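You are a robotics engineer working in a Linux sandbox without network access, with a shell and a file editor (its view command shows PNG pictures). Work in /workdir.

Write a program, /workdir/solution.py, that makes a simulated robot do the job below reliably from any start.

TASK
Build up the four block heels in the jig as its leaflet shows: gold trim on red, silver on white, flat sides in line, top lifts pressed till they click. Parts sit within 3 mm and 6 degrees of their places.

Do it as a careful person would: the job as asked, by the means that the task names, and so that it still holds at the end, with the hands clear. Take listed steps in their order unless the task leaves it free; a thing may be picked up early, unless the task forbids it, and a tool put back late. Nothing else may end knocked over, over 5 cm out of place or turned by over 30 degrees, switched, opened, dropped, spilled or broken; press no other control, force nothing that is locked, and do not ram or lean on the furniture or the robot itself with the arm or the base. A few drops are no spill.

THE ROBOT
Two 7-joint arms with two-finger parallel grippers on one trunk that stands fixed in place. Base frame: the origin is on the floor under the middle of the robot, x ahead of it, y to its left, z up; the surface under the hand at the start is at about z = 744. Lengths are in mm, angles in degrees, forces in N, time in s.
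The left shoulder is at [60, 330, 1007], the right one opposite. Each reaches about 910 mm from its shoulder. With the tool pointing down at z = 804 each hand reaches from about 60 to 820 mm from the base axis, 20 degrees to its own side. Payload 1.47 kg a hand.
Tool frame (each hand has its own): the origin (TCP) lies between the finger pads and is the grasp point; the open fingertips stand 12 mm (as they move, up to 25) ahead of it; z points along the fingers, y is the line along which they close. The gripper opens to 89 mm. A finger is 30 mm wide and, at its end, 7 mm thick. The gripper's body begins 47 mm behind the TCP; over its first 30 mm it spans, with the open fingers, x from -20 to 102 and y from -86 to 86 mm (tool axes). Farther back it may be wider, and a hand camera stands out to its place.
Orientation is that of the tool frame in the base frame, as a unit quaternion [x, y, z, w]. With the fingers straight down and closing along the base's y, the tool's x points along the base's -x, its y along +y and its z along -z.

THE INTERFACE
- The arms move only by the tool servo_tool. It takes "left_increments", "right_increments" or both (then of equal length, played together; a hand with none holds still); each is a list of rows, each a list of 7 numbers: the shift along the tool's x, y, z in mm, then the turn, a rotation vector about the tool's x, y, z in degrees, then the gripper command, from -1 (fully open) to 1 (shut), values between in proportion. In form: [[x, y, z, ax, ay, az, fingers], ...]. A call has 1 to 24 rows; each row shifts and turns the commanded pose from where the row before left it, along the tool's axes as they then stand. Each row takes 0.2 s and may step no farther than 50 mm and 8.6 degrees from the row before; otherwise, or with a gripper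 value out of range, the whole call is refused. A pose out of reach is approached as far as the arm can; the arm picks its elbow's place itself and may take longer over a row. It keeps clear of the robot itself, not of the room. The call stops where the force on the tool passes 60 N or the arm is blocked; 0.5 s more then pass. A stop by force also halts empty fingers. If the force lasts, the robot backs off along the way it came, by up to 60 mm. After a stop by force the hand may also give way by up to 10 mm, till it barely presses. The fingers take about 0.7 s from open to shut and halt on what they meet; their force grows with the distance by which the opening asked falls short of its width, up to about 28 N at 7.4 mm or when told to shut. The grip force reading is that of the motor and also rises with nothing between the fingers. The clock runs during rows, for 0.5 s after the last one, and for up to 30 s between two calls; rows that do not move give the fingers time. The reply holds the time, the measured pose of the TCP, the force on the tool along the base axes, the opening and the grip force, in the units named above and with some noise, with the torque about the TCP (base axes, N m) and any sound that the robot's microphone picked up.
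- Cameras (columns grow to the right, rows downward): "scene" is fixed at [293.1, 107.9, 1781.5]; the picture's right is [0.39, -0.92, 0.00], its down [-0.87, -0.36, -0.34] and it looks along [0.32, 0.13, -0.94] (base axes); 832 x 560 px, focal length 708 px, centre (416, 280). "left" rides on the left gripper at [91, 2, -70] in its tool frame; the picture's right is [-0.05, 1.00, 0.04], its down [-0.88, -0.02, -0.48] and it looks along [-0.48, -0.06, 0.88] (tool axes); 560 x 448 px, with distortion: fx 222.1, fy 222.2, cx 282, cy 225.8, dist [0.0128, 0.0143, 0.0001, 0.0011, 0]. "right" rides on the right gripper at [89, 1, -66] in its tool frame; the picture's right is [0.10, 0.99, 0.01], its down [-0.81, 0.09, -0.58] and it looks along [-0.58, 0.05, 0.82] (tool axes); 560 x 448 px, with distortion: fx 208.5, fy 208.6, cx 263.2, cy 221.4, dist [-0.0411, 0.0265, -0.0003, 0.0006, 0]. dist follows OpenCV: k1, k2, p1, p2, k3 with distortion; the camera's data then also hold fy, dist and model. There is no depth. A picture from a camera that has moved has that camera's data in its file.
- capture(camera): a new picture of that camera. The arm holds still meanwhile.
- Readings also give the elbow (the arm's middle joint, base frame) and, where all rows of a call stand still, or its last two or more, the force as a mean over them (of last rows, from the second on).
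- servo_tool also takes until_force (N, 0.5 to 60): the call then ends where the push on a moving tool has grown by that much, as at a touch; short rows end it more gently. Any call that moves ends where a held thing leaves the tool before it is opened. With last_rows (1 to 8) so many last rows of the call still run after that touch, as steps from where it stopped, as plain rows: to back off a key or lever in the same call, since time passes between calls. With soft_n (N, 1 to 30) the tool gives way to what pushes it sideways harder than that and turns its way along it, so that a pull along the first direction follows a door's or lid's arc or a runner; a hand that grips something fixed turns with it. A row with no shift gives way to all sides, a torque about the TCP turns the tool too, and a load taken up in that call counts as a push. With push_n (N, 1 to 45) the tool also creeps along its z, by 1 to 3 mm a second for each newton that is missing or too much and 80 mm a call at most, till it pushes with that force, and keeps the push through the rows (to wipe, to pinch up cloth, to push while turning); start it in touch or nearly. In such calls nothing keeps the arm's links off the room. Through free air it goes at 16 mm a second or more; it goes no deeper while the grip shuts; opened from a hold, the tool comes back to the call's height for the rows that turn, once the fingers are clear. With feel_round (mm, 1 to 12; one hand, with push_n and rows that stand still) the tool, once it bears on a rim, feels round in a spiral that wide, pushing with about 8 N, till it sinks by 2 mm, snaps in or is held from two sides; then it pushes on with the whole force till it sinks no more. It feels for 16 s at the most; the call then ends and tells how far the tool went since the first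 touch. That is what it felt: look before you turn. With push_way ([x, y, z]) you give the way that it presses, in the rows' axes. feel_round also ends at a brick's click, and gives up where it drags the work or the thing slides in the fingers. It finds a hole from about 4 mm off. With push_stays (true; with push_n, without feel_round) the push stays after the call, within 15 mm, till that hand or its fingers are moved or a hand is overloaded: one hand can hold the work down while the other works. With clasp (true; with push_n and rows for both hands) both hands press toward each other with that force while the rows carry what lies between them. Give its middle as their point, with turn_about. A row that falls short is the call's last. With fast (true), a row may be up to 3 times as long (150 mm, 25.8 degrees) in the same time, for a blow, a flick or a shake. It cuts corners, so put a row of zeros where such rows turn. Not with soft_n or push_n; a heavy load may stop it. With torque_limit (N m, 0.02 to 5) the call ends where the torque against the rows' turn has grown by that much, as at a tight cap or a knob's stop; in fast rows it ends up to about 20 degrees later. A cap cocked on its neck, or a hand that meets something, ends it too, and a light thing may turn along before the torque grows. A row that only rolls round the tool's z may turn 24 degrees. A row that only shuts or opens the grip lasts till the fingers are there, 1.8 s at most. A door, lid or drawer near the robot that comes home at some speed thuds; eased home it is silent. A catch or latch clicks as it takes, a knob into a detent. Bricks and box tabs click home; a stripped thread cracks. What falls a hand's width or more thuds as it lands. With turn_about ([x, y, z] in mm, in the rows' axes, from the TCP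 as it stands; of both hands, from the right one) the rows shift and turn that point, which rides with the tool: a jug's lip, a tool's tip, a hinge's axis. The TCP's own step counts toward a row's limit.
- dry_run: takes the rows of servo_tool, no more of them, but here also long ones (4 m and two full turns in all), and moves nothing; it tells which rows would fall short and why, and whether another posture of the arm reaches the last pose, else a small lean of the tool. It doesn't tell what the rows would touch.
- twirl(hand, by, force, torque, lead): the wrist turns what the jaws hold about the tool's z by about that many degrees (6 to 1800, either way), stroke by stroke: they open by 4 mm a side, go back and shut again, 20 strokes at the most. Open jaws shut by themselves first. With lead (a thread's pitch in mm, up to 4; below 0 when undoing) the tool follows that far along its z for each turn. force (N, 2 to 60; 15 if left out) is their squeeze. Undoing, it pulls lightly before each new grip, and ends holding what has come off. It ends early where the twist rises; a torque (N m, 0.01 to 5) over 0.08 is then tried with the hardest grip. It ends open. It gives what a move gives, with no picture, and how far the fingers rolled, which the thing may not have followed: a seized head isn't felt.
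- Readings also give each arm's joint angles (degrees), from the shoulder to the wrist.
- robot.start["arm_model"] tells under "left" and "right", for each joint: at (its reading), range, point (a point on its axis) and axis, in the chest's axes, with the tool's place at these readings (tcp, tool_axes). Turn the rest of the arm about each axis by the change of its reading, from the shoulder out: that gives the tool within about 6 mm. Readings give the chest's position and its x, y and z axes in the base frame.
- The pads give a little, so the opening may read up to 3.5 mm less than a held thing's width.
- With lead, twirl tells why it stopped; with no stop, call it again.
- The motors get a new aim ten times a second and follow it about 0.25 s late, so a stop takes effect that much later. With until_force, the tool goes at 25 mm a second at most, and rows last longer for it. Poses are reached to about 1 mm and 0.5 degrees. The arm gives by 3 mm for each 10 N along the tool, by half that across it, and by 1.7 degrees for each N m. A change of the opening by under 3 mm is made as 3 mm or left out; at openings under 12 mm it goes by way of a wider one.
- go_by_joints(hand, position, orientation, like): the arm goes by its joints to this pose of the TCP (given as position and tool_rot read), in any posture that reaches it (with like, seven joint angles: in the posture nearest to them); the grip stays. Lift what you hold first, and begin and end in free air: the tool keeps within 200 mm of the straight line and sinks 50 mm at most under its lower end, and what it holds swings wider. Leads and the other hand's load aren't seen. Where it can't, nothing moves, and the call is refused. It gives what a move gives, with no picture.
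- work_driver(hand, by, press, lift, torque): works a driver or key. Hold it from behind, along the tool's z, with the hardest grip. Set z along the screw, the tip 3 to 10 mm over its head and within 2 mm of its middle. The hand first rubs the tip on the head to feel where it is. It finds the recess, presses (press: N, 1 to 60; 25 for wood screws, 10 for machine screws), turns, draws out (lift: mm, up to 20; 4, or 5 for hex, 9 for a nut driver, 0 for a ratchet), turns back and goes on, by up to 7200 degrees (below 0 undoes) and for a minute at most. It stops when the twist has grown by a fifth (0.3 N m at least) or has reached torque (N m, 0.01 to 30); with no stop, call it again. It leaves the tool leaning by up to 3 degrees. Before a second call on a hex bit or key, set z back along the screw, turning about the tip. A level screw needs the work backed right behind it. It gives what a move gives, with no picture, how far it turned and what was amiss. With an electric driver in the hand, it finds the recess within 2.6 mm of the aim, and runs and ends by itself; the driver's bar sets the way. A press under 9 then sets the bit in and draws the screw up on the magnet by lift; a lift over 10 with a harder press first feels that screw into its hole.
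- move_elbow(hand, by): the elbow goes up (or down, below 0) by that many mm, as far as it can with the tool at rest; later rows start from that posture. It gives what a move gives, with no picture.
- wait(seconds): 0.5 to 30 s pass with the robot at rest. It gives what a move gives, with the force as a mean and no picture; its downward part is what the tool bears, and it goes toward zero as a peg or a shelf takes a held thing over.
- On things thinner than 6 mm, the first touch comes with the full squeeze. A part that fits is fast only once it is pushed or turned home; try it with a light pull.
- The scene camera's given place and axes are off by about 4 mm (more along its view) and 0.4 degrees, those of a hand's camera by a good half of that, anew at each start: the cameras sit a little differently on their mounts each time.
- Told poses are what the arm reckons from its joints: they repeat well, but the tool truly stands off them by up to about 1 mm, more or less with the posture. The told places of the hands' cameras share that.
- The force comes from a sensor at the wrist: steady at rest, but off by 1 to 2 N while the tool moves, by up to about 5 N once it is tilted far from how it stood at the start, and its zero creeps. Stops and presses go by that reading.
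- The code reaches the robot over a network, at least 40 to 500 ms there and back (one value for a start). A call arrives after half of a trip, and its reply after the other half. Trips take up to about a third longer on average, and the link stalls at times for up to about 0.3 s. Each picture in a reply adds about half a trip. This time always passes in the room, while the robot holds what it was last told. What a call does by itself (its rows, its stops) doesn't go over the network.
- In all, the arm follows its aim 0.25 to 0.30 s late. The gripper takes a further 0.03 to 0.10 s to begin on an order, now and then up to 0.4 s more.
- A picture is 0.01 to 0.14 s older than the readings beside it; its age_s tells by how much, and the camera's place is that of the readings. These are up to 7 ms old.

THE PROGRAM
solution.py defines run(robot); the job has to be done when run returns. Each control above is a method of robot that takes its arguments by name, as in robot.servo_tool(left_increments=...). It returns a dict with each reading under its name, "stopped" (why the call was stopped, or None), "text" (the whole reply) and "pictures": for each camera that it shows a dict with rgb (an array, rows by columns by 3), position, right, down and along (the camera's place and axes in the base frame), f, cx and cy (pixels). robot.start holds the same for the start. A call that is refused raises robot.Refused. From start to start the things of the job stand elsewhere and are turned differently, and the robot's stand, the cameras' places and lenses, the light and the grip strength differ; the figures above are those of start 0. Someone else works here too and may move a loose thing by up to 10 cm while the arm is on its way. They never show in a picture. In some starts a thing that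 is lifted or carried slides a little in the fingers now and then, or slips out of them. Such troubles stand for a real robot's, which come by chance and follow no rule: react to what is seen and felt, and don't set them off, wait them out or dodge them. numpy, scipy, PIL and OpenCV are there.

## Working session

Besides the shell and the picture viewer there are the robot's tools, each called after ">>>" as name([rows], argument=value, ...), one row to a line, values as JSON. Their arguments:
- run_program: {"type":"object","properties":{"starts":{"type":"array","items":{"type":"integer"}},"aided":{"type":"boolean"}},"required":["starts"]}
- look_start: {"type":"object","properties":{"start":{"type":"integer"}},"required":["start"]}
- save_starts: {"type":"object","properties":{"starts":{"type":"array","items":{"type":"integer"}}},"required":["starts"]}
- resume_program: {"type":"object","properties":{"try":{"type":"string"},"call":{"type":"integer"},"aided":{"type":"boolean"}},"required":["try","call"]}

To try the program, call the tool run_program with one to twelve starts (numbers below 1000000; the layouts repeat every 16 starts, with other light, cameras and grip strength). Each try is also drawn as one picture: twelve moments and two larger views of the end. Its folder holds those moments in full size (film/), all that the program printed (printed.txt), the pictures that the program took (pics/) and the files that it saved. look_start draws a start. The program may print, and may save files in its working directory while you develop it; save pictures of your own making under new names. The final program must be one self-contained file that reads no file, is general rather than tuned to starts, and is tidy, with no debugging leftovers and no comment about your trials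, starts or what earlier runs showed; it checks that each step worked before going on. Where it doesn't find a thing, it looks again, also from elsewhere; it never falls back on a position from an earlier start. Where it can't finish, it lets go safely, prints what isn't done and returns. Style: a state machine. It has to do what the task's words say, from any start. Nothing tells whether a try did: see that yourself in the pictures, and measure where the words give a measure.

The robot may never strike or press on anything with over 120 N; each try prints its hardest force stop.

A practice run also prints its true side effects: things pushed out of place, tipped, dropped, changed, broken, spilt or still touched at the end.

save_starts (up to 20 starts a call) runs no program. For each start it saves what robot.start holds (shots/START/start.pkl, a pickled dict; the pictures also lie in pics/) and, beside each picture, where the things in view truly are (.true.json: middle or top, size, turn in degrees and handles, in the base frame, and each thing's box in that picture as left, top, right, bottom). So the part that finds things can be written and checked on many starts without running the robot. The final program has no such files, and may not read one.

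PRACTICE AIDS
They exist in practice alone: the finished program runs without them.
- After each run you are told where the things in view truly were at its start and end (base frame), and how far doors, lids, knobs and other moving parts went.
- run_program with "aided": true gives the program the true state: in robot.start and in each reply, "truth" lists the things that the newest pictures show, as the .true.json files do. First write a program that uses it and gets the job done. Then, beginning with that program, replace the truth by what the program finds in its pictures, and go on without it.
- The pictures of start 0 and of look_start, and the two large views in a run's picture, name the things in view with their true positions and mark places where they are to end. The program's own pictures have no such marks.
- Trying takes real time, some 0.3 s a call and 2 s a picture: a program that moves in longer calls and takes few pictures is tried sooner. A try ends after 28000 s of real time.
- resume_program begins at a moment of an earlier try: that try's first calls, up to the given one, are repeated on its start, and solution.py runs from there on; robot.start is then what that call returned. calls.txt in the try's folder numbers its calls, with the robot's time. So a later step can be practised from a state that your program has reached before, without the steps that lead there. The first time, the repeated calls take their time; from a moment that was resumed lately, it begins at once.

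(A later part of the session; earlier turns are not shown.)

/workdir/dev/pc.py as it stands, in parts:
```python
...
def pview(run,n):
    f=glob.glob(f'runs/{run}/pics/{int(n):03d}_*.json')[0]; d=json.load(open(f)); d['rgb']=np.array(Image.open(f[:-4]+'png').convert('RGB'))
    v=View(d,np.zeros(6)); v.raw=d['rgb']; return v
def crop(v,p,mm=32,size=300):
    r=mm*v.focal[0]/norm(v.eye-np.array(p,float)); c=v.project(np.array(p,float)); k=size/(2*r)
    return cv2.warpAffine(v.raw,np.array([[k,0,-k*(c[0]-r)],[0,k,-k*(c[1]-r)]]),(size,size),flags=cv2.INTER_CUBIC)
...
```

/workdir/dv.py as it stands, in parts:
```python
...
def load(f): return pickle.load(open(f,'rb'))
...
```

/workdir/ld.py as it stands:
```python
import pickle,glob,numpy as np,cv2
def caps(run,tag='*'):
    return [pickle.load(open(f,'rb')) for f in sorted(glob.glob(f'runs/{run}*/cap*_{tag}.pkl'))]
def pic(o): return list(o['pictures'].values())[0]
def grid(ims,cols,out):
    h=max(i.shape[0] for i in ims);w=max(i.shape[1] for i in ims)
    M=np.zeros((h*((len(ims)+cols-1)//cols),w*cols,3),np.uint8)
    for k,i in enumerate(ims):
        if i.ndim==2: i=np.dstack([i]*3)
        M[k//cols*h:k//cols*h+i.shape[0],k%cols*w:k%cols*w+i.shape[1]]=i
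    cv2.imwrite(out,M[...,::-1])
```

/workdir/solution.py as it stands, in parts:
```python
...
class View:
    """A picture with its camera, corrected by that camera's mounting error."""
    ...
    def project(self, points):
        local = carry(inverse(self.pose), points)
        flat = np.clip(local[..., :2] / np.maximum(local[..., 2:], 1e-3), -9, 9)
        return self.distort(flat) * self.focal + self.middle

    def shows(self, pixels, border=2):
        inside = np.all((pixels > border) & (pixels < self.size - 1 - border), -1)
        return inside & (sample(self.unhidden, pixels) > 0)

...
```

>>> run_program(starts=[122,123,124,125,126,127,128,129,130,131,132,133])

```text
start 122: the program ran to its end; ended at 1257 s after 759 calls; force stops 0; side effects: none; picture: runs/039_start122/film.png
truly, at the start (base frame, mm): keeper bar middle [670.0, 86.0, 748.0], turned -95.0 degrees; red block heel middle [337.0, -21.0, 763.0], turned 173.0 degrees; steel heel tube middle [735.0, 240.0, 764.0], turned -30.0 degrees; gold trim plate middle [816.0, 345.0, 746.0], turned -74.0 degrees; red block heel middle [445.0, 113.0, 763.0], turned -81.0 degrees; steel heel tube middle [734.0, 209.0, 764.0], turned 76.0 degrees; gold trim plate middle [587.0, 396.0, 746.0], turned -159.0 degrees; white block heel middle [688.0, 329.0, 763.0], turned 98.0 degrees; steel heel tube middle [734.0, 179.0, 764.0], turned 103.0 degrees; silver trim plate middle [629.0, -321.0, 746.0], turned 89.0 degrees; white block heel middle [548.0, 339.0, 763.0], turned -166.0 degrees; steel heel tube middle [734.0, 148.0, 764.0], turned -130.0 degrees; silver trim plate middle [518.0, -262.0, 746.0], turned -47.0 degrees; top lift middle [673.0, -140.0, 750.0],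 turned -20.0 degrees; top lift middle [784.0, -206.0, 750.0], turned 98.0 degrees; top lift middle [577.0, -319.0, 750.0], turned 8.0 degrees
truly, at the end (base frame, mm): keeper bar middle [553.0, 94.0, 759.0], turned -88.0 degrees; red block heel middle [584.0, 129.0, 775.0], turned -88.0 degrees; gold trim plate middle [585.0, 129.0, 800.0], turned -88.0 degrees; red block heel middle [581.0, 199.0, 775.0], turned -88.0 degrees; gold trim plate middle [582.0, 199.0, 800.0], turned -89.0 degrees; white block heel middle [588.0, -7.0, 775.0], turned -90.0 degrees; silver trim plate middle [589.0, -7.0, 800.0], turned -88.0 degrees; white block heel middle [586.0, 61.0, 775.0], turned -89.0 degrees; silver trim plate middle [587.0, 61.0, 800.0], turned -89.0 degrees; top lift middle [582.0, 199.0, 802.0], turned -87.0 degrees; top lift middle [587.0, 61.0, 802.0], turned -86.0 degrees; top lift middle [589.0, -7.0, 802.0], turned -90.0 degrees; top lift middle [585.0, 129.0, 802.0], turned -88.0 degrees; spare glue bottle middle [370.0, 476.0, 828.0], turned -146.0 degrees
All four heels are built up.

start 123: the program ran to its end; ended at 1065 s after 628 calls; force stops 0; side effects: none; picture: runs/039_start123/film.png
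truly, at the start (base frame, mm): keeper bar middle [653.0, 373.0, 753.0], turned -89.0 degrees; red block heel middle [725.0, 687.0, 768.0], turned -127.0 degrees; steel heel tube middle [736.0, 535.0, 769.0], turned -173.0 degrees; gold trim plate middle [365.0, 669.0, 750.0], turned -150.0 degrees; red block heel middle [346.0, 481.0, 768.0], turned -132.0 degrees; steel heel tube middle [729.0, 504.0, 769.0], turned 2.0 degrees; gold trim plate middle [606.0, 155.0, 750.0], turned -116.0 degrees; white block heel middle [440.0, 399.0, 768.0], turned -96.0 degrees; steel heel tube middle [722.0, 474.0, 769.0], turned -135.0 degrees; silver trim plate middle [760.0, -5.0, 750.0], turned 180.0 degrees; white block heel middle [576.0, 102.0, 768.0], turned 69.0 degrees; steel heel tube middle [715.0, 443.0, 769.0], turned -132.0 degrees; silver trim plate middle [484.0, 608.0, 750.0], turned -95.0 degrees; top lift middle [543.0, 716.0, 755.0], turned -111.0 degrees; top lift middle [675.0, 154.0, 755.0], turned -121.0 degrees; top lift middle [435.0, 197.0, 755.0], turned 4.0 degrees
truly, at the end (base frame, mm): keeper bar middle [533.0, 362.0, 764.0], turned 95.0 degrees; red block heel middle [557.0, 470.0, 780.0], turned -85.0 degrees; gold trim plate middle [557.0, 470.0, 806.0], turned -85.0 degrees; red block heel middle [562.0, 399.0, 780.0], turned -85.0 degrees; gold trim plate middle [563.0, 399.0, 806.0], turned -85.0 degrees; white block heel middle [569.0, 329.0, 780.0], turned -86.0 degrees; silver trim plate middle [576.0, 257.0, 806.0], turned -85.0 degrees; white block heel middle [575.0, 258.0, 780.0], turned -85.0 degrees; silver trim plate middle [569.0, 329.0, 806.0], turned -86.0 degrees; top lift middle [557.0, 470.0, 809.0], turned -86.0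 degrees; top lift middle [576.0, 258.0, 809.0], turned -85.0 degrees; top lift middle [569.0, 329.0, 809.0], turned -86.0 degrees; top lift middle [563.0, 399.0, 809.0], turned -86.0 degrees; spare glue bottle middle [246.0, 808.0, 832.0], turned 73.0 degrees
All four heels are built up.

start 124: the program ran to its end; ended at 1295 s after 644 calls; force stops 0; side effects: none; picture: runs/039_start124/film.png
truly, at the start (base frame, mm): keeper bar middle [714.0, 74.0, 746.0], turned -86.0 degrees; red block heel middle [714.0, 337.0, 762.0], turned -45.0 degrees; steel heel tube middle [765.0, 209.0, 762.0], turned 93.0 degrees; gold trim plate middle [410.0, 214.0, 744.0], turned -125.0 degrees; red block heel middle [816.0, 298.0, 762.0], turned 92.0 degrees; steel heel tube middle [772.0, 179.0, 762.0], turned 143.0 degrees; gold trim plate middle [506.0, 108.0, 744.0], turned 107.0 degrees; white block heel middle [464.0, 43.0, 762.0], turned 94.0 degrees; steel heel tube middle [779.0, 148.0, 762.0], turned -155.0 degrees; silver trim plate middle [471.0, -130.0, 744.0], turned -130.0 degrees; white block heel middle [602.0, -201.0, 762.0], turned 33.0 degrees; steel heel tube middle [786.0, 117.0, 762.0], turned 134.0 degrees; silver trim plate middle [379.0, 74.0, 744.0], turned -33.0 degrees; top lift middle [700.0, -190.0, 748.0], turned 173.0 degrees; top lift middle [462.0, 148.0, 748.0], turned 118.0 degrees; top lift middle [537.0, -85.0, 748.0], turned -107.0 degrees
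truly, at the end (base frame, mm): keeper bar middle [587.0, 53.0, 758.0], turned -92.0 degrees; red block heel middle [624.0, 159.0, 774.0], turned -92.0 degrees; gold trim plate middle [625.0, 159.0, 800.0], turned -92.0 degrees; red block heel middle [621.0, 88.0, 774.0], turned -92.0 degrees; gold trim plate middle [622.0, 88.0, 800.0], turned -91.0 degrees; white block heel middle [617.0, 16.0, 774.0], turned -93.0 degrees; silver trim plate middle [617.0, -54.0, 800.0], turned -91.0 degrees; white block heel middle [615.0, -54.0, 774.0], turned -92.0 degrees; steel heel tube middle [616.0, -54.0, 786.0], turned 106.0 degrees; silver trim plate middle [618.0, 16.0, 800.0], turned -93.0 degrees; top lift middle [616.0, -54.0, 802.0], turned -95.0 degrees; top lift middle [624.0, 159.0, 802.0], turned -92.0 degrees; top lift middle [622.0, 88.0, 802.0], turned -95.0 degrees; top lift middle [618.0, 16.0, 802.0], turned -92.0 degrees
All four heels are built up.

start 125: the program ran to its end; ended at 1025 s after 598 calls; force stops 0; side effects: glue spare tipped; glue spare was pushed out of place; picture: runs/039_start125/film.png
truly, at the start (base frame, mm): keeper bar middle [743.0, 102.0, 747.0], turned -88.0 degrees; red block heel middle [529.0, -27.0, 764.0], turned -157.0 degrees; steel heel tube middle [820.0, 250.0, 764.0], turned 161.0 degrees; gold trim plate middle [674.0, 298.0, 744.0], turned -113.0 degrees; red block heel middle [524.0, -149.0, 764.0], turned 150.0 degrees; steel heel tube middle [824.0, 216.0, 764.0], turned -71.0 degrees; gold trim plate middle [745.0, 392.0, 744.0], turned -5.0 degrees; white block heel middle [536.0, 194.0, 764.0], turned -11.0 degrees; steel heel tube middle [828.0, 182.0, 764.0], turned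 -19.0 degrees; silver trim plate middle [536.0, -324.0, 744.0], turned 110.0 degrees; white block heel middle [424.0, 261.0, 764.0], turned 22.0 degrees; steel heel tube middle [833.0, 148.0, 764.0], turned -138.0 degrees; silver trim plate middle [610.0, -137.0, 744.0], turned 78.0 degrees; top lift middle [783.0, -241.0, 749.0], turned 17.0 degrees; top lift middle [587.0, -192.0, 749.0], turned 123.0 degrees; top lift middle [487.0, 78.0, 749.0], turned -137.0 degrees
truly, at the end (base frame, mm): keeper bar middle [595.0, 85.0, 760.0], turned -95.0 degrees; red block heel middle [640.0, 196.0, 777.0], turned -95.0 degrees; gold trim plate middle [636.0, 119.0, 805.0], turned -95.0 degrees; red block heel middle [635.0, 119.0, 777.0], turned -95.0 degrees; gold trim plate middle [641.0, 196.0, 805.0], turned -95.0 degrees; white block heel middle [621.0, -33.0, 777.0], turned -95.0 degrees; silver trim plate middle [621.0, -33.0, 805.0], turned -95.0 degrees; white block heel middle [627.0, 42.0, 777.0], turned -92.0 degrees; silver trim plate middle [627.0, 42.0, 805.0], turned -95.0 degrees; top lift middle [621.0, -33.0, 808.0], turned -95.0 degrees; top lift middle [627.0, 42.0, 808.0], turned -96.0 degrees; top lift middle [641.0, 196.0, 808.0], turned -96.0 degrees; top lift middle [636.0, 119.0, 808.0], turned -94.0 degrees
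tube 1: it did not go in
trim 4: the right arm was stopped on its way: stopped (right hand): the held thing left the tool; the commanded pose is now the measured one
All four heels are built up.

start 126: the program ran to its end; ended at 827 s after 527 calls; force stops 0; side effects: none; picture: runs/039_start126/film.png
truly, at the start (base frame, mm): keeper bar middle [662.0, 236.0, 754.0], turned -97.0 degrees; red block heel middle [473.0, 518.0, 770.0], turned 113.0 degrees; steel heel tube middle [747.0, 325.0, 770.0], turned 104.0 degrees; gold trim plate middle [794.0, 516.0, 752.0], turned 101.0 degrees; red block heel middle [394.0, 359.0, 770.0], turned 32.0 degrees; steel heel tube middle [747.0, 294.0, 770.0], turned 22.0 degrees; gold trim plate middle [557.0, -133.0, 752.0], turned 122.0 degrees; white block heel middle [568.0, -58.0, 770.0], turned -25.0 degrees; steel heel tube middle [748.0, 263.0, 770.0], turned -46.0 degrees; silver trim plate middle [639.0, 479.0, 752.0], turned -109.0 degrees; white block heel middle [345.0, 173.0, 770.0], turned 122.0 degrees; steel heel tube middle [748.0, 232.0, 770.0], turned -11.0 degrees; silver trim plate middle [661.0, -223.0, 752.0], turned -112.0 degrees; top lift middle [753.0, 415.0, 756.0], turned -4.0 degrees; top lift middle [744.0, 102.0, 763.0], turned -119.0 degrees; top lift middle [624.0, -20.0, 756.0], turned -9.0 degrees
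truly, at the end (base frame, mm): keeper bar middle [533.0, 179.0, 766.0], turned -92.0 degrees; red block heel middle [568.0, 284.0, 782.0], turned -94.0 degrees; gold trim plate middle [569.0, 283.0, 807.0], turned -92.0 degrees; red block heel middle [568.0, 213.0, 781.0], turned -91.0 degrees; gold trim plate middle [569.0, 213.0, 807.0], turned -91.0 degrees; white block heel middle [561.0, 73.0, 781.0], turned -92.0 degrees; silver trim plate middle [565.0, 143.0, 807.0], turned -91.0 degrees; white block heel middle [565.0, 143.0, 781.0], turned -91.0 degrees; silver trim plate middle [562.0, 73.0, 807.0], turned -92.0 degrees; top lift middle [569.0, 284.0, 810.0], turned -91.0 degrees; top lift middle [568.0, 213.0, 810.0], turned -91.0 degrees; top lift middle [565.0, 143.0, 810.0], turned -94.0 degrees; top lift middle [562.0, 73.0, 810.0], turned -90.0 degrees; spare glue bottle middle [365.0, 629.0, 834.0], turned -124.0 degrees; clamp nut middle [447.0, 662.0, 757.0], turned -99.0 degrees
All four heels are built up.

start 127: the program ran to its end; ended at 1383 s after 675 calls; force stops 0; side effects: none; picture: runs/039_start127/film.png
truly, at the start (base frame, mm): keeper bar middle [785.0, -78.0, 747.0], turned -82.0 degrees; red block heel middle [602.0, 244.0, 762.0], turned -66.0 degrees; steel heel tube middle [791.0, 260.0, 763.0], turned 145.0 degrees; gold trim plate middle [780.0, 391.0, 744.0], turned 169.0 degrees; red block heel middle [568.0, -82.0, 762.0], turned 141.0 degrees; steel heel tube middle [775.0, 233.0, 763.0], turned -119.0 degrees; gold trim plate middle [572.0, 114.0, 744.0], turned 129.0 degrees; white block heel middle [664.0, -289.0, 762.0], turned 12.0 degrees; steel heel tube middle [759.0,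 207.0, 763.0], turned -121.0 degrees; silver trim plate middle [404.0, -219.0, 744.0], turned -43.0 degrees; white block heel middle [432.0, 104.0, 762.0], turned -131.0 degrees; steel heel tube middle [742.0, 180.0, 763.0], turned 15.0 degrees; silver trim plate middle [644.0, -402.0, 744.0], turned 152.0 degrees; top lift middle [694.0, -232.0, 749.0], turned -21.0 degrees; top lift middle [479.0, -183.0, 749.0], turned -88.0 degrees; top lift middle [767.0, -291.0, 749.0], turned -63.0 degrees
truly, at the end (base frame, mm): keeper bar middle [642.0, -2.0, 759.0], turned -87.0 degrees; red block heel middle [670.0, 106.0, 774.0], turned -88.0 degrees; gold trim plate middle [670.0, 105.0, 800.0], turned -88.0 degrees; red block heel middle [673.0, 35.0, 774.0], turned -87.0 degrees; gold trim plate middle [675.0, 35.0, 800.0], turned -87.0 degrees; white block heel middle [679.0, -106.0, 774.0], turned -86.0 degrees; steel heel tube middle [678.0, -35.0, 786.0], turned -111.0 degrees; silver trim plate middle [678.0, -35.0, 800.0], turned -86.0 degrees; white block heel middle [677.0, -35.0, 774.0], turned -86.0 degrees; steel heel tube middle [679.0, -105.0, 786.0], turned -1.0 degrees; silver trim plate middle [679.0, -106.0, 800.0], turned -86.0 degrees; top lift middle [674.0, 35.0, 802.0], turned -87.0 degrees; top lift middle [670.0, 106.0, 802.0], turned -87.0 degrees; top lift middle [678.0, -35.0, 802.0], turned -88.0 degrees; top lift middle [679.0, -106.0, 802.0], turned -88.0 degrees
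keeper: the part is not where it was
lift 4: no hand can get at the part
All four heels are built up.

start 128: the program ran to its end; ended at 941 s after 555 calls; force stops 0; side effects: none; picture: runs/039_start128/film.png
truly, at the start (base frame, mm): keeper bar middle [670.0, 244.0, 751.0], turned 92.0 degrees; red block heel middle [482.0, 646.0, 766.0], turned -3.0 degrees; steel heel tube middle [717.0, 430.0, 766.0], turned 80.0 degrees; gold trim plate middle [592.0, 77.0, 748.0], turned -15.0 degrees; red block heel middle [411.0, 283.0, 766.0], turned -102.0 degrees; steel heel tube middle [720.0, 399.0, 766.0], turned 62.0 degrees; gold trim plate middle [621.0, 546.0, 748.0], turned -161.0 degrees; white block heel middle [747.0, -125.0, 766.0], turned 95.0 degrees; steel heel tube middle [723.0, 368.0, 766.0], turned 82.0 degrees; silver trim plate middle [715.0, 562.0, 748.0], turned -31.0 degrees; white block heel middle [761.0, -49.0, 766.0], turned 6.0 degrees; steel heel tube middle [725.0, 337.0, 766.0], turned -107.0 degrees; silver trim plate middle [660.0, 6.0, 748.0], turned -119.0 degrees; top lift middle [766.0, 250.0, 760.0], turned -93.0 degrees; top lift middle [507.0, 242.0, 753.0], turned 8.0 degrees; top lift middle [394.0, 96.0, 753.0], turned -8.0 degrees
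truly, at the end (base frame, mm): keeper bar middle [566.0, 264.0, 762.0], turned 92.0 degrees; red block heel middle [594.0, 370.0, 778.0], turned -87.0 degrees; gold trim plate middle [597.0, 300.0, 804.0], turned -88.0 degrees; red block heel middle [597.0, 300.0, 778.0], turned -89.0 degrees; gold trim plate middle [594.0, 370.0, 804.0], turned -87.0 degrees; white block heel middle [600.0, 160.0, 778.0], turned -88.0 degrees; silver trim plate middle [600.0, 231.0, 804.0], turned -88.0 degrees; white block heel middle [599.0, 231.0, 778.0], turned -88.0 degrees; silver trim plate middle [601.0, 160.0, 804.0], turned -88.0 degrees; top lift middle [594.0, 370.0, 806.0], turned -89.0 degrees; top lift middle [597.0, 300.0, 806.0], turned -89.0 degrees; top lift middle [600.0, 231.0, 806.0], turned -89.0 degrees; top lift middle [601.0, 160.0, 806.0], turned -88.0 degrees; glue bottle middle [290.0, 540.0, 830.0], turned 130.0 degrees; clamp nut middle [449.0, 708.0, 753.0], turned -108.0 degrees
All four heels are built up.

start 129: the program ran to its end; ended at 1130 s after 609 calls; force stops 0; side effects: none; picture: runs/039_start129/film.png
truly, at the start (base frame, mm): keeper bar middle [661.0, 298.0, 753.0], turned -91.0 degrees; red block heel middle [545.0, -122.0, 770.0], turned -97.0 degrees; steel heel tube middle [727.0, 441.0, 770.0], turned 177.0 degrees; gold trim plate middle [443.0, 229.0, 751.0], turned 165.0 degrees; red block heel middle [589.0, 554.0, 770.0], turned -60.0 degrees; steel heel tube middle [727.0, 407.0, 770.0], turned -52.0 degrees; gold trim plate middle [486.0, 63.0, 751.0], turned -88.0 degrees; white block heel middle [435.0, -21.0, 770.0], turned -154.0 degrees; steel heel tube middle [727.0, 374.0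, 770.0], turned 131.0 degrees; silver trim plate middle [718.0, -18.0, 751.0], turned 23.0 degrees; white block heel middle [426.0, 512.0, 770.0], turned -16.0 degrees; steel heel tube middle [727.0, 340.0, 770.0], turned 115.0 degrees; silver trim plate middle [465.0, 367.0, 751.0], turned -27.0 degrees; top lift middle [741.0, 532.0, 755.0], turned 145.0 degrees; top lift middle [585.0, 443.0, 755.0], turned -149.0 degrees; top lift middle [617.0, 15.0, 755.0], turned 103.0 degrees
truly, at the end (base frame, mm): keeper bar middle [551.0, 230.0, 766.0], turned -89.0 degrees; red block heel middle [584.0, 270.0, 783.0], turned -88.0 degrees; gold trim plate middle [585.0, 345.0, 810.0], turned -88.0 degrees; red block heel middle [584.0, 345.0, 783.0], turned -88.0 degrees; gold trim plate middle [585.0, 270.0, 810.0], turned -88.0 degrees; white block heel middle [588.0, 118.0, 783.0], turned -91.0 degrees; silver trim plate middle [589.0, 117.0, 810.0], turned -85.0 degrees; white block heel middle [587.0, 194.0, 783.0], turned -88.0 degrees; steel heel tube middle [589.0, 118.0, 796.0], turned 52.0 degrees; silver trim plate middle [587.0, 194.0, 810.0], turned -89.0 degrees; top lift middle [584.0, 345.0, 813.0], turned -89.0 degrees; top lift middle [584.0, 270.0, 813.0], turned -88.0 degrees; top lift middle [587.0, 194.0, 813.0], turned -87.0 degrees; top lift middle [589.0, 118.0, 813.0], turned -89.0 degrees; clamp nut middle [454.0, 621.0, 755.0], turned -68.0 degrees
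All four heels are built up.

start 130: the program ran to its end; ended at 1313 s after 757 calls; force stops 0; side effects: none; picture: runs/039_start130/film.png
truly, at the start (base frame, mm): keeper bar middle [718.0, 169.0, 738.0], turned -72.0 degrees; red block heel middle [492.0, 415.0, 755.0], turned -85.0 degrees; steel heel tube middle [752.0, 334.0, 755.0], turned 37.0 degrees; gold trim plate middle [618.0, -236.0, 735.0], turned -41.0 degrees; red block heel middle [658.0, 385.0, 755.0], turned 4.0 degrees; steel heel tube middle [756.0, 300.0, 755.0], turned 18.0 degrees; gold trim plate middle [721.0, -93.0, 735.0], turned -162.0 degrees; white block heel middle [804.0, -247.0, 755.0], turned 10.0 degrees; steel heel tube middle [761.0, 267.0, 755.0], turned -114.0 degrees; silver trim plate middle [815.0, 405.0, 735.0], turned 112.0 degrees; white block heel middle [502.0, -181.0, 755.0], turned -176.0 degrees; steel heel tube middle [766.0, 233.0, 755.0], turned -122.0 degrees; silver trim plate middle [433.0, 144.0, 735.0], turned 110.0 degrees; top lift middle [535.0, 127.0, 740.0], turned 0.0 degrees; top lift middle [816.0, 109.0, 748.0], turned -103.0 degrees; top lift middle [454.0, 33.0, 740.0], turned -116.0 degrees
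truly, at the end (base frame, mm): keeper bar middle [590.0, 120.0, 751.0], turned -82.0 degrees; red block heel middle [610.0, 240.0, 768.0], turned -82.0 degrees; gold trim plate middle [621.0, 164.0, 796.0], turned -82.0 degrees; red block heel middle [620.0, 164.0, 768.0], turned -82.0 degrees; gold trim plate middle [611.0, 240.0, 796.0], turned -82.0 degrees; white block heel middle [641.0, 11.0, 768.0], turned -86.0 degrees; silver trim plate middle [631.0, 88.0, 796.0], turned -80.0 degrees; white block heel middle [631.0, 88.0, 768.0], turned -77.0 degrees; steel heel tube middle [641.0, 12.0, 781.0], turned -111.0 degrees; silver trim plate middle [641.0, 12.0, 796.0], turned -80.0 degrees; top lift middle [611.0, 240.0, 799.0], turned -82.0 degrees; top lift middle [621.0, 164.0, 799.0], turned -82.0 degrees; top lift middle [631.0, 88.0, 799.0], turned -83.0 degrees; top lift middle [641.0, 11.0, 799.0], turned -82.0 degrees; clamp nut middle [405.0, 599.0, 741.0], turned -107.0 degrees
heel 4: the right arm was stopped on its way: stopped (right hand): the held thing left the tool; the commanded pose is now the measured one
All four heels are built up.

start 131: the program ran to its end; ended at 1144 s after 627 calls; force stops 0; side effects: none; picture: runs/039_start131/film.png
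truly, at the start (base frame, mm): keeper bar middle [702.0, 8.0, 750.0], turned -76.0 degrees; red block heel middle [550.0, -211.0, 767.0], turned -24.0 degrees; steel heel tube middle [677.0, 330.0, 767.0], turned 57.0 degrees; gold trim plate middle [689.0, 405.0, 748.0], turned -68.0 degrees; red block heel middle [597.0, 424.0, 767.0], turned 107.0 degrees; steel heel tube middle [683.0, 297.0, 767.0], turned -44.0 degrees; gold trim plate middle [436.0, 420.0, 748.0], turned -145.0 degrees; white block heel middle [513.0, 288.0, 767.0], turned 127.0 degrees; steel heel tube middle [689.0, 265.0, 767.0], turned 118.0 degrees; silver trim plate middle [438.0, -131.0, 748.0], turned -82.0 degrees; white block heel middle [591.0, -328.0, 767.0], turned -13.0 degrees; steel heel tube middle [695.0, 232.0, 767.0], turned 3.0 degrees; silver trim plate middle [645.0, -159.0, 748.0], turned 54.0 degrees; top lift middle [452.0, -4.0, 752.0], turned 67.0 degrees; top lift middle [681.0, -311.0, 752.0], turned 136.0 degrees; top lift middle [508.0, 177.0, 752.0], turned 121.0 degrees
truly, at the end (base frame, mm): keeper bar middle [567.0, 79.0, 763.0], turned -86.0 degrees; red block heel middle [600.0, 119.0, 779.0], turned -87.0 degrees; gold trim plate middle [600.0, 119.0, 807.0], turned -87.0 degrees; red block heel middle [595.0, 193.0, 779.0], turned -85.0 degrees; gold trim plate middle [595.0, 193.0, 807.0], turned -86.0 degrees; white block heel middle [603.0, 44.0, 779.0], turned -86.0 degrees; steel heel tube middle [603.0, 44.0, 792.0], turned -134.0 degrees; silver trim plate middle [603.0, 44.0, 807.0], turned -87.0 degrees; white block heel middle [609.0, -31.0, 779.0], turned -83.0 degrees; steel heel tube middle [610.0, -30.0, 792.0], turned 57.0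 degrees; silver trim plate middle [610.0, -31.0, 807.0], turned -88.0 degrees; top lift middle [600.0, 119.0, 809.0], turned -87.0 degrees; top lift middle [609.0, -30.0, 809.0], turned -86.0 degrees; top lift middle [596.0, 193.0, 809.0], turned -84.0 degrees; top lift middle [603.0, 44.0, 809.0], turned -85.0 degrees; spare glue bottle middle [297.0, 554.0, 829.0], turned 93.0 degrees
heel 4: the part did not come along
All four heels are built up.

start 132: the program ran to its end; ended at 1259 s after 618 calls; force stops 0; side effects: none; picture: runs/039_start132/film.png
truly, at the start (base frame, mm): keeper bar middle [655.0, -2.0, 745.0], turned -90.0 degrees; red block heel middle [433.0, 77.0, 762.0], turned -90.0 degrees; steel heel tube middle [745.0, 198.0, 763.0], turned -7.0 degrees; gold trim plate middle [700.0, 263.0, 742.0], turned -35.0 degrees; red block heel middle [478.0, 386.0, 762.0], turned 28.0 degrees; steel heel tube middle [735.0, 165.0, 763.0], turned -167.0 degrees; gold trim plate middle [443.0, -186.0, 742.0], turned -78.0 degrees; white block heel middle [405.0, -286.0, 762.0], turned 4.0 degrees; steel heel tube middle [724.0, 132.0, 763.0], turned -91.0 degrees; silver trim plate middle [583.0, -313.0, 742.0], turned -13.0 degrees; white block heel middle [512.0, -314.0, 762.0], turned 37.0 degrees; steel heel tube middle [713.0, 100.0, 763.0], turned 62.0 degrees; silver trim plate middle [761.0, 267.0, 742.0], turned 61.0 degrees; top lift middle [500.0, -28.0, 747.0], turned 176.0 degrees; top lift middle [517.0, 260.0, 747.0], turned -16.0 degrees; top lift middle [630.0, -234.0, 747.0], turned -144.0 degrees
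truly, at the end (base frame, mm): keeper bar middle [552.0, 11.0, 758.0], turned 91.0 degrees; red block heel middle [588.0, 50.0, 775.0], turned -89.0 degrees; gold trim plate middle [587.0, 127.0, 804.0], turned -88.0 degrees; red block heel middle [586.0, 127.0, 775.0], turned -89.0 degrees; gold trim plate middle [590.0, 50.0, 804.0], turned -91.0 degrees; white block heel middle [589.0, -28.0, 775.0], turned -88.0 degrees; silver trim plate middle [590.0, -104.0, 804.0], turned -89.0 degrees; white block heel middle [590.0, -104.0, 775.0], turned -90.0 degrees; steel heel tube middle [590.0, -104.0, 788.0], turned 60.0 degrees; silver trim plate middle [589.0, -28.0, 804.0], turned -88.0 degrees; top lift middle [589.0, 50.0, 806.0], turned -91.0 degrees; top lift middle [586.0, 127.0, 806.0], turned -89.0 degrees; top lift middle [589.0, -28.0, 806.0], turned -89.0 degrees; top lift middle [590.0, -104.0, 806.0], turned -89.0 degrees
All four heels are built up.

start 133: the program ran to its end; ended at 860 s after 564 calls; force stops 0; side effects: none; picture: runs/039_start133/film.png
truly, at the start (base frame, mm): keeper bar middle [707.0, -72.0, 743.0], turned -98.0 degrees; red block heel middle [514.0, -232.0, 759.0], turned -106.0 degrees; steel heel tube middle [704.0, 249.0, 759.0], turned 160.0 degrees; gold trim plate middle [756.0, -306.0, 741.0], turned -172.0 degrees; red block heel middle [434.0, 73.0, 759.0], turned 72.0 degrees; steel heel tube middle [722.0, 224.0, 759.0], turned -146.0 degrees; gold trim plate middle [768.0, 342.0, 741.0], turned -42.0 degrees; white block heel middle [521.0, 266.0, 759.0], turned -57.0 degrees; steel heel tube middle [739.0, 199.0, 759.0], turned 168.0 degrees; silver trim plate middle [535.0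, 360.0, 741.0], turned -121.0 degrees; white block heel middle [423.0, -139.0, 759.0], turned -172.0 degrees; steel heel tube middle [757.0, 174.0, 759.0], turned -108.0 degrees; silver trim plate middle [539.0, -348.0, 741.0], turned 64.0 degrees; top lift middle [667.0, 293.0, 745.0], turned 107.0 degrees; top lift middle [496.0, -56.0, 745.0], turned 27.0 degrees; top lift middle [659.0, -279.0, 745.0], turned 149.0 degrees
truly, at the end (base frame, mm): keeper bar middle [593.0, 19.0, 755.0], turned -92.0 degrees; red block heel middle [626.0, 53.0, 770.0], turned -92.0 degrees; gold trim plate middle [627.0, 53.0, 796.0], turned -92.0 degrees; red block heel middle [629.0, 122.0, 770.0], turned -91.0 degrees; steel heel tube middle [626.0, 53.0, 782.0], turned -148.0 degrees; gold trim plate middle [630.0, 122.0, 796.0], turned -91.0 degrees; white block heel middle [624.0, -16.0, 770.0], turned -92.0 degrees; steel heel tube middle [624.0, -16.0, 782.0], turned 144.0 degrees; silver trim plate middle [624.0, -16.0, 796.0], turned -92.0 degrees; white block heel middle [622.0, -85.0, 770.0], turned -92.0 degrees; silver trim plate middle [622.0, -85.0, 796.0], turned -93.0 degrees; top lift middle [630.0, 122.0, 798.0], turned -93.0 degrees; top lift middle [627.0, 53.0, 798.0], turned -94.0 degrees; top lift middle [623.0, -85.0, 798.0], turned -91.0 degrees; top lift middle [624.0, -16.0, 798.0], turned -93.0 degrees; spare glue bottle middle [414.0, 532.0, 823.0], turned 94.0 degrees
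All four heels are built up.
```

```bash
cd /workdir; ls runs/039_start125/film; grep -l . runs/039_start125/pics/*scene*.json
```

```text
00_0s.png
01_38s.png
02_65s.png
03_129s.png
04_181s.png
05_225s.png
06_320s.png
07_420s.png
08_598s.png
09_830s.png
10_921s.png
11_1025s.png
runs/039_start125/pics/000_scene.json
```

View /workdir/runs/039_start125/film.png

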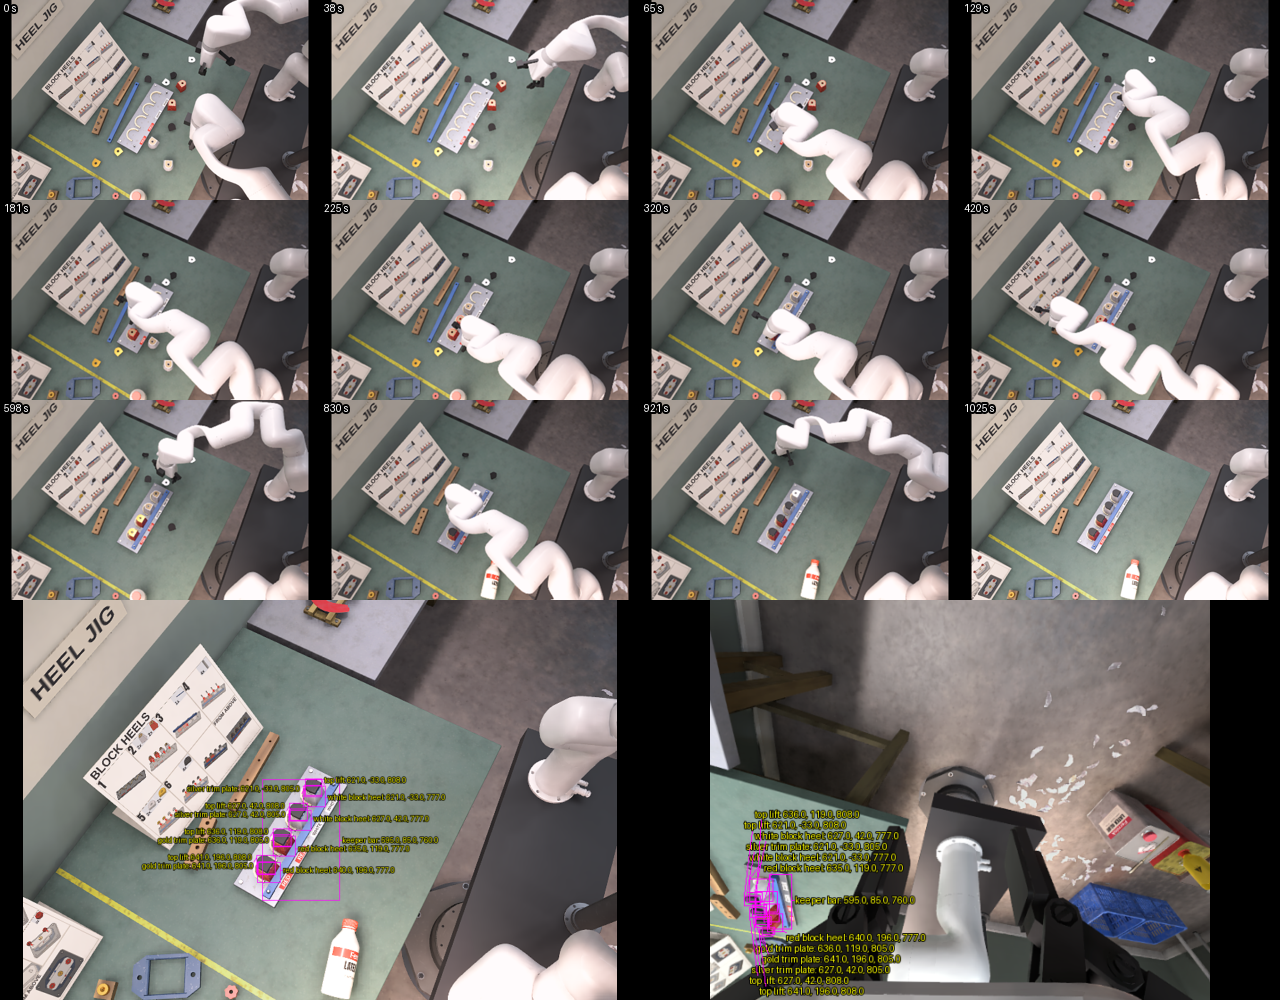

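```bash
cd /workdir && cat src/60_move.py; sed -n 1,135p src/50_grasp.py
```

```text
# ------------------------------------------------- moving about and looking

class Hands:
    """Both arms: one works over the bench while the other waits at its side."""

    def __init__(self, robot, bench):
        readings = dict(robot.start)
        self.arms = [Arm(robot, side, readings) for side in ("left", "right")]
        self.bench = bench

    @property
    def clicks(self):
        return sum(arm.clicks for arm in self.arms)

    def way_is_clear(self, arm, stops, relief, load):
        def room(pose):
            points = np.vstack([arm.bulk(pose, arm.gap), carry(pose, load)])
            return relief.room(points - 12 * Z)

        needed = min(18, room(stops[0]) - 4, room(stops[-1]) - 4)
        postures = [arm.joints] + [arm.posture(stop)[0] for stop in stops[1:]]
        legs = [np.linspace(start, end, 3 + int(np.abs(end - start).max() / 2))[1:-1]
                for start, end in zip(postures, postures[1:])]
        return all(room(arm.chain(joints)[2]) >= max(needed, 0) for joints in np.vstack(legs))

    def raised(self, arm, pose, height, load):
        """The pose with all of the hand over a height, drawn in as far as the reach asks."""
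        lowest = np.vstack([arm.bulk(pose, arm.gap), carry(pose, load)])[:, 2].min()
        pose = shift(z=max(0, self.bench.level + height - lowest)) @ pose
        for _ in range(20):
            if arm.posture(pose)[1] < 8:
                pose = shift(*10 * unit((arm.shoulder - place_of(pose))[:2])) @ pose
        return pose

    def travel(self, arm, pose, held=None):
        """Bring a hand to a pose by the lowest clear way."""
        relief = self.bench.relief(without=held)
        load = carry(arm.hold, held.shape.edges[::2, 0]) if held else np.zeros((1, 3))
        for height in (0, 70, 100, 140, 200, TALLEST + 25):
            stops = [arm.pose] + [self.raised(arm, end, height, load) for end in (arm.pose, pose)]
            stops = [stop for stop, then in zip(stops[1:], stops[2:] + [pose])
                     if min(norm(place_of(stop - other)) for other in (then, stops[0])) > 5]
            if self.way_is_clear(arm, [arm.pose, *stops, pose], relief, load):
                break
        for stop in stops + [pose]:
            arm.swing(stop, arm.posture(stop)[0])

    def park(self, arm):
        side = np.sign(arm.shoulder[1])
        pose = upright(arm.shoulder + (90, 350 * side, 75), 75 * side) @ TOOL_DOWN
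        if norm(place_of(arm.pose - pose)) > 30:
            self.travel(arm, pose)

    def go(self, arm, pose, held=None):
        for other in self.arms:
            if other is not arm:
                self.park(other)
        self.travel(arm, pose, held)

    def nearest(self, point):
        """The arm that gets at a point best; the one that is out already has a lead."""
        return min(self.arms, key=lambda arm: norm(point - arm.shoulder)
                   + 0.15 * norm(point - place_of(arm.pose)))

    def look(self, arm, point, distance, spin=0, lean=0, held=None):
        """A picture of a point, from as near the wished side as the arm can get."""
        relief = self.bench.relief(without=held)
        changes = itertools.product((0, 40, 80, 130, 190), range(-lean, 45 - lean, 5),
                                    (0, 25, -25, 50, -50))
        for farther, leaner, turned in sorted(changes, key=lambda c: np.abs(c) @ (1, 3, 2)):
            pose = (upright(point, arm.azimuth(point)) @ turn(-Y * (lean + leaner))
                    @ turn(Z * (spin + turned)) @ shift(z=distance + farther) @ TOOL_DOWN)
            if arm.reaches(pose) and relief.room(arm.bulk(pose, arm.gap) - 25 * Z) >= 26:
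                self.go(arm, pose, held)
                return arm.picture()
        raise Trouble(f"the {arm.side} hand cannot look at {np.round(point)}")

    def survey(self, aside):
        """Pictures of the whole bench, from over everything that stands on it."""
        views, height = [], ROUGH_LEVEL + TALLEST + 40
        for arm in self.arms:
            if self.bench.jig is None and arm.pose[2, 3] < height:
                arm.nudge(Z * (height - arm.pose[2, 3]))
        for arm, columns in zip(self.arms, ((160, 400, 640), (-320, -80))):
            for k, y in enumerate(columns):
                for x in (450, 740)[::(-1) ** k]:
                    eye = np.array([x, y]) - aside
                    pose = turn(Z * arm.azimuth(eye)) @ turn(-Y * 24) @ TOOL_DOWN
                    point = *(eye - place_of(pose @ arm.camera)[:2]), height
                    self.go(arm, moved_to(pose, point))
                    views.append(arm.picture())
        return views


# ---------------------------------------------------------- choosing grasps

CARRYING, TIPPING, SEATING = range(3)
LEANS = (0, 8, -8, 16, -16, 25, -25, LIFT_TILT, -LIFT_TILT)
CORNER_HOLDS = (*((0, aside) for aside in (0, 11, -11, 12.5, -12.5)),
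                (15, -6.5), (-15, 6.5), (15, -23), (-15, 23), (30, -2), (-30, 2),
                *itertools.product((45, 55, 62), (-1, 3, 7)))
GRIP_POINTS = {"heel": [(-2, 0, 24)], "keeper": [(0, y, 12) for y in (0, 105, -105)],
               "tube": [(0, 0, TUBE_LENGTH - 6)], "trim": [(0, 0, 4)], "lift": [(0, 0, 4)]}
RELAY_COST, DEAD_END_COST = 6, 40


@dataclasses.dataclass
class Grasp:
    """The tool's pose in a part's frame, the part's width there, and what the hold is good for."""

    tool: np.ndarray
    width: float
    opening: float
    cost: float
    good_for: int = SEATING
    on_floor: bool = False


@dataclasses.dataclass
class Plan:
    """An arm takes a part so and brings it to a goal, which is its seat if the plan is final."""

    arm: Arm
    grasp: Grasp
    goal: np.ndarray
    final: bool
    cost: float


def pinch(point, yaw, lean, width, inset=7.0):
    """The tool's pose with the edge of its fingertips through a point.

    When the tool leans, the point lies inset from the fingertips' lower corner.
    """
    aside = np.sign(lean) * (FINGER_HALF_WIDTH - inset)
    return upright(point, yaw) @ turn(-Y * lean) @ shift(aside, 0, tip_reach(width)) @ TOOL_DOWN


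def usual_grasps(kind, scale):
    """The ways of holding a part from its upper side."""
    if kind == "tube":
        width, top = 2 * TUBE_RADIUS * scale, TUBE_LENGTH * scale
        return [Grasp(pinch(Z * (top - 13 + abs(lean) / 9), yaw, lean, width, 13), width, 21,
                      abs(lean) / 20) for yaw in range(0, 360, 20) for lean in LEANS[:8]]
    if kind == "keeper":
        width, thickness = KEEPER_WIDTH * scale, (KEEPER_HEIGHT - KEEPER_FEET) * scale
        grasps = []
        for yaw, gap, spare in itertools.product((90, -90), (0, 1, -1), (12, 6)):
            spot, cost = shift(y=gap * NEST_PITCH * scale), 1.5 * abs(gap) + 4 / spare
            grasps += [Grasp(spot @ shift(z=5 + abs(roll) / 6) @ turn(Y * roll)
                             @ pinch((0, 0, 0), yaw, 0, width), width, width + spare,
                             cost + abs(roll) / 4, CARRYING if roll else SEATING)
                       for roll in (0, 6, -6, 12, -12, 18, -18)]
            grasps += [Grasp(spot @ shift(z=KEEPER_HEIGHT * scale - thickness / 2) @ turn(Y * roll)
                             @ pinch((0, 0, 0), yaw, 0, thickness), thickness, thickness + spare,
                             cost, TIPPING) for roll in (90, -90)]
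        return grasps
    width = 2 * scale * {"heel": 19.0, "trim": TRIM_RADIUS, "lift": 16.2}[kind]
    grasps = []
    for yaw, lean, spare in itertools.product((0, 90, 180, 270), LEANS, (14, 7)):
        height = {"heel": 26 * scale, "trim": 1.8 + abs(lean) / 8.5, "lift": 1.8}[kind]
        if kind != "trim" or height < 5:
            grasps.append(Grasp(pinch(Z * height, yaw, lean, width), width, width + spare,
                                abs(lean) / (10 if kind == "trim" else 25) + 4 / spare))
        if kind == "lift":
            grasps.append(Grasp(pinch(Z * 4.5, yaw, lean, width, 3), width, width + spare,
                                abs(lean) / 25 + 4 / spare + 2))
    return grasps


def bite(points):
    """How wide a part is between the pads, and how likely it is to slip from them.

    The points lie all over its edges, in the tool's axes and from its fingertips.
    """
    depths = np.minimum(FINGER_HALF_WIDTH - np.abs(points[:, 0]), -points[:, 2])
    held, near = points[depths > 1.5], points[depths > -4]
    if len(held) < 4 or np.ptp(near[:, 1]) > np.ptp(held[:, 1]) + 2.5:
        return 0.0, math.inf
    width = np.ptp(held[:, 1])
    one, other = (held[np.abs(held[:, 1] - end) < 0.5, ::2]
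                  for end in (held[:, 1].min(), held[:, 1].max()))
    slant = np.linalg.norm(one[:, None] - other, axis=2).min() / max(width, 1)
    return width, np.ptp(near[:, 1]) - width + 8 * slant if slant < 0.55 else math.inf


def makeshift_grasps(part, scale):
    """The ways of taking a part as it lies, mostly between the fingertips' corners."""
    axes = part.pose[:3, :3]
    outline = np.vstack([part.corners, carry(part.pose, part.shape.edges[:, 0])])
    heading = bearing(axes[:, 2]) if 15 < tilt_of(part.pose) < 165 else yaw_of(part.pose)
    grasps = []
    for point, yaw, (lean, aside) in itertools.product(GRIP_POINTS[part.kind], range(0, 360, 10),
                                                       CORNER_HOLDS):
        frame = upright(carry(part.pose, scale * np.array(point)), heading + yaw)
        local = carry(inverse(frame), outline)
        low, high = local.min(0), local.max(0)
        tips = aside, (low[1] + high[1]) / 2, max(low[2] + 1.2, -14 if part.kind == "lift" else -8)
        width, risk = bite(carry(inverse(pinch(tips, 0, lean, 0, 0)), local) - Z * tip_reach(0))
        closing = np.abs(frame[:3, 1] @ axes)[:2]
        square = (norm(closing) if tilt_of(part.pose) > 60 else closing.max()) > 0.98
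        if not (math.isfinite(risk) and high[1] - low[1] < width + 7 < 77):
            continue
        good_for = SEATING if part.kind == "tube" and lean > 50 else TIPPING
        grasps += [Grasp(inverse(part.pose) @ frame @ pinch(tips, 0, lean, width, 0), width,
                         width + spare, 3 + risk + abs(lean) / 25 + (abs(aside) > 10) + 4 / spare,
                         good_for if square else CARRYING, on_floor=tips[2] < low[2] + 2)
                   for spare in (14, 7)]
    return grasps


def strain(arm, tool, gaps, relief, least=1):
    """How awkward a pose of the tool is; infinite where it is out of reach or has no room."""
    if not (arm.reaches(tool, 5) and arm.reaches(shift(z=60) @ tool, 8)):
        return math.inf
    room = min(relief.room(arm.bulk(tool, gap)) for gap in gaps)
    if room < least:
        return math.inf
    joints, stretch = arm.posture(tool)
    return (4 / max(room, 0.5) + (180 - tilt_of(tool)) / 40 + (joints[6] / 170) ** 2
            + (joints[4] / 80) ** 2 + (joints[5] < 14) + 12 / stretch + 1.5 * max(14 - stretch, 0))


class Planner:
    """Finds the next move of one part: into its seat, or to where it is easier to take.

    A toppled part is tipped up by a quarter turn at a time; only a tube needs no tipping.
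```

```bash
cd /workdir && python3 - <<'EOF'
import glob,json,numpy as np
for f in sorted(glob.glob('runs/039_start125/pics/*.json')):
    n=int(f.split('/')[-1][:3]); j=json.load(open(f))
    if 365<n<480: print(f.split('/')[-1][:-5],np.round(j['position']).astype(int),end='; ')
EOF
awk '$2>590 && $2<835 && $1%10==0' runs/039_start125/calls.txt | tr '\n' ';'
```

```text
366_left [642 213 890]; 368_left [642 213 857]; 374_left [642 213 830]; 378_left [632  27 928]; 385_left [630  29 926]; 392_right [ 587 -222  893]; 394_right [ 587 -223  860]; 399_right [ 588 -223  834]; 404_right [640 130 932]; 411_right [640 130 929]; 415_right [ 562 -409  893]; 417_right [ 562 -409  860]; 422_right [ 561 -408  832]; 428_right [ 592 -312  957]; 430_right [ 682 -211  956]; 432_right [ 566 -140  956]; 437_right [ 560 -320  893]; 439_right [ 561 -320  861]; 444_right [ 560 -320  833]; 447_right [708 -46 932]; 454_right [709 -46 929]; 461_right [650  53 946]; 467_left [523  46 922]; 469_left [523  46 890]; 474_left [521  45 862]; 477_left [747 190 914]; 350 599.4 s capture;360 614.3 s go_by_joints;370 632.8 s go_by_joints;380 644.7 s servo_tool;390 672.5 s go_by_joints;400 684.8 s capture;410 699.4 s capture;420 722.5 s go_by_joints;430 734.8 s servo_tool;440 747.2 s servo_tool;450 758.6 s servo_tool;460 778.0 s servo_tool;470 792.0 s capture;480 805.3 s servo_tool;490 820.4 s go_by_joints;
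```

```bash
cd /workdir && cmp solution.py dev/solution_039.py && cat > t.py <<'EOF'
from dv import *
from dev.pc import *
run='039_start125'
v=View({**json.load(open(f'runs/{run}/pics/000_scene.json')),'rgb':np.array(Image.open(f'runs/{run}/pics/000_scene.png').convert('RGB'))},np.zeros(6))
for p in ((360,420,739),(360,420,915),(380,300,770)): print(p,v.project(np.array(p,float)))
p=np.array([360,390,800.]); ims=[]
for f in sorted(glob.glob(f'runs/{run}/pics/*.json')):
    n=int(f.split('/')[-1][:3])
    if 345<n<500:
        v=pview(run,n)
        if v.shows(v.project(p[None]))[0]:
            im=crop(v,p,170,200).copy(); cv2.putText(im,f.split('/')[-1][:-5],(2,14),0,.5,(255,255,0)); ims.append(im)
while len(ims)%6: ims.append(ims[0]*0)
cv2.imwrite('v/a.png',np.vstack([np.hstack(ims[i:i+6]) for i in range(0,len(ims),6)])[...,::-1])
EOF
python3 t.py
```

```text
(360, 420, 739) [426.45 571.08]
(360, 420, 915) [428.02 565.8 ]
(380, 300, 770) [445.18 493.64]
```

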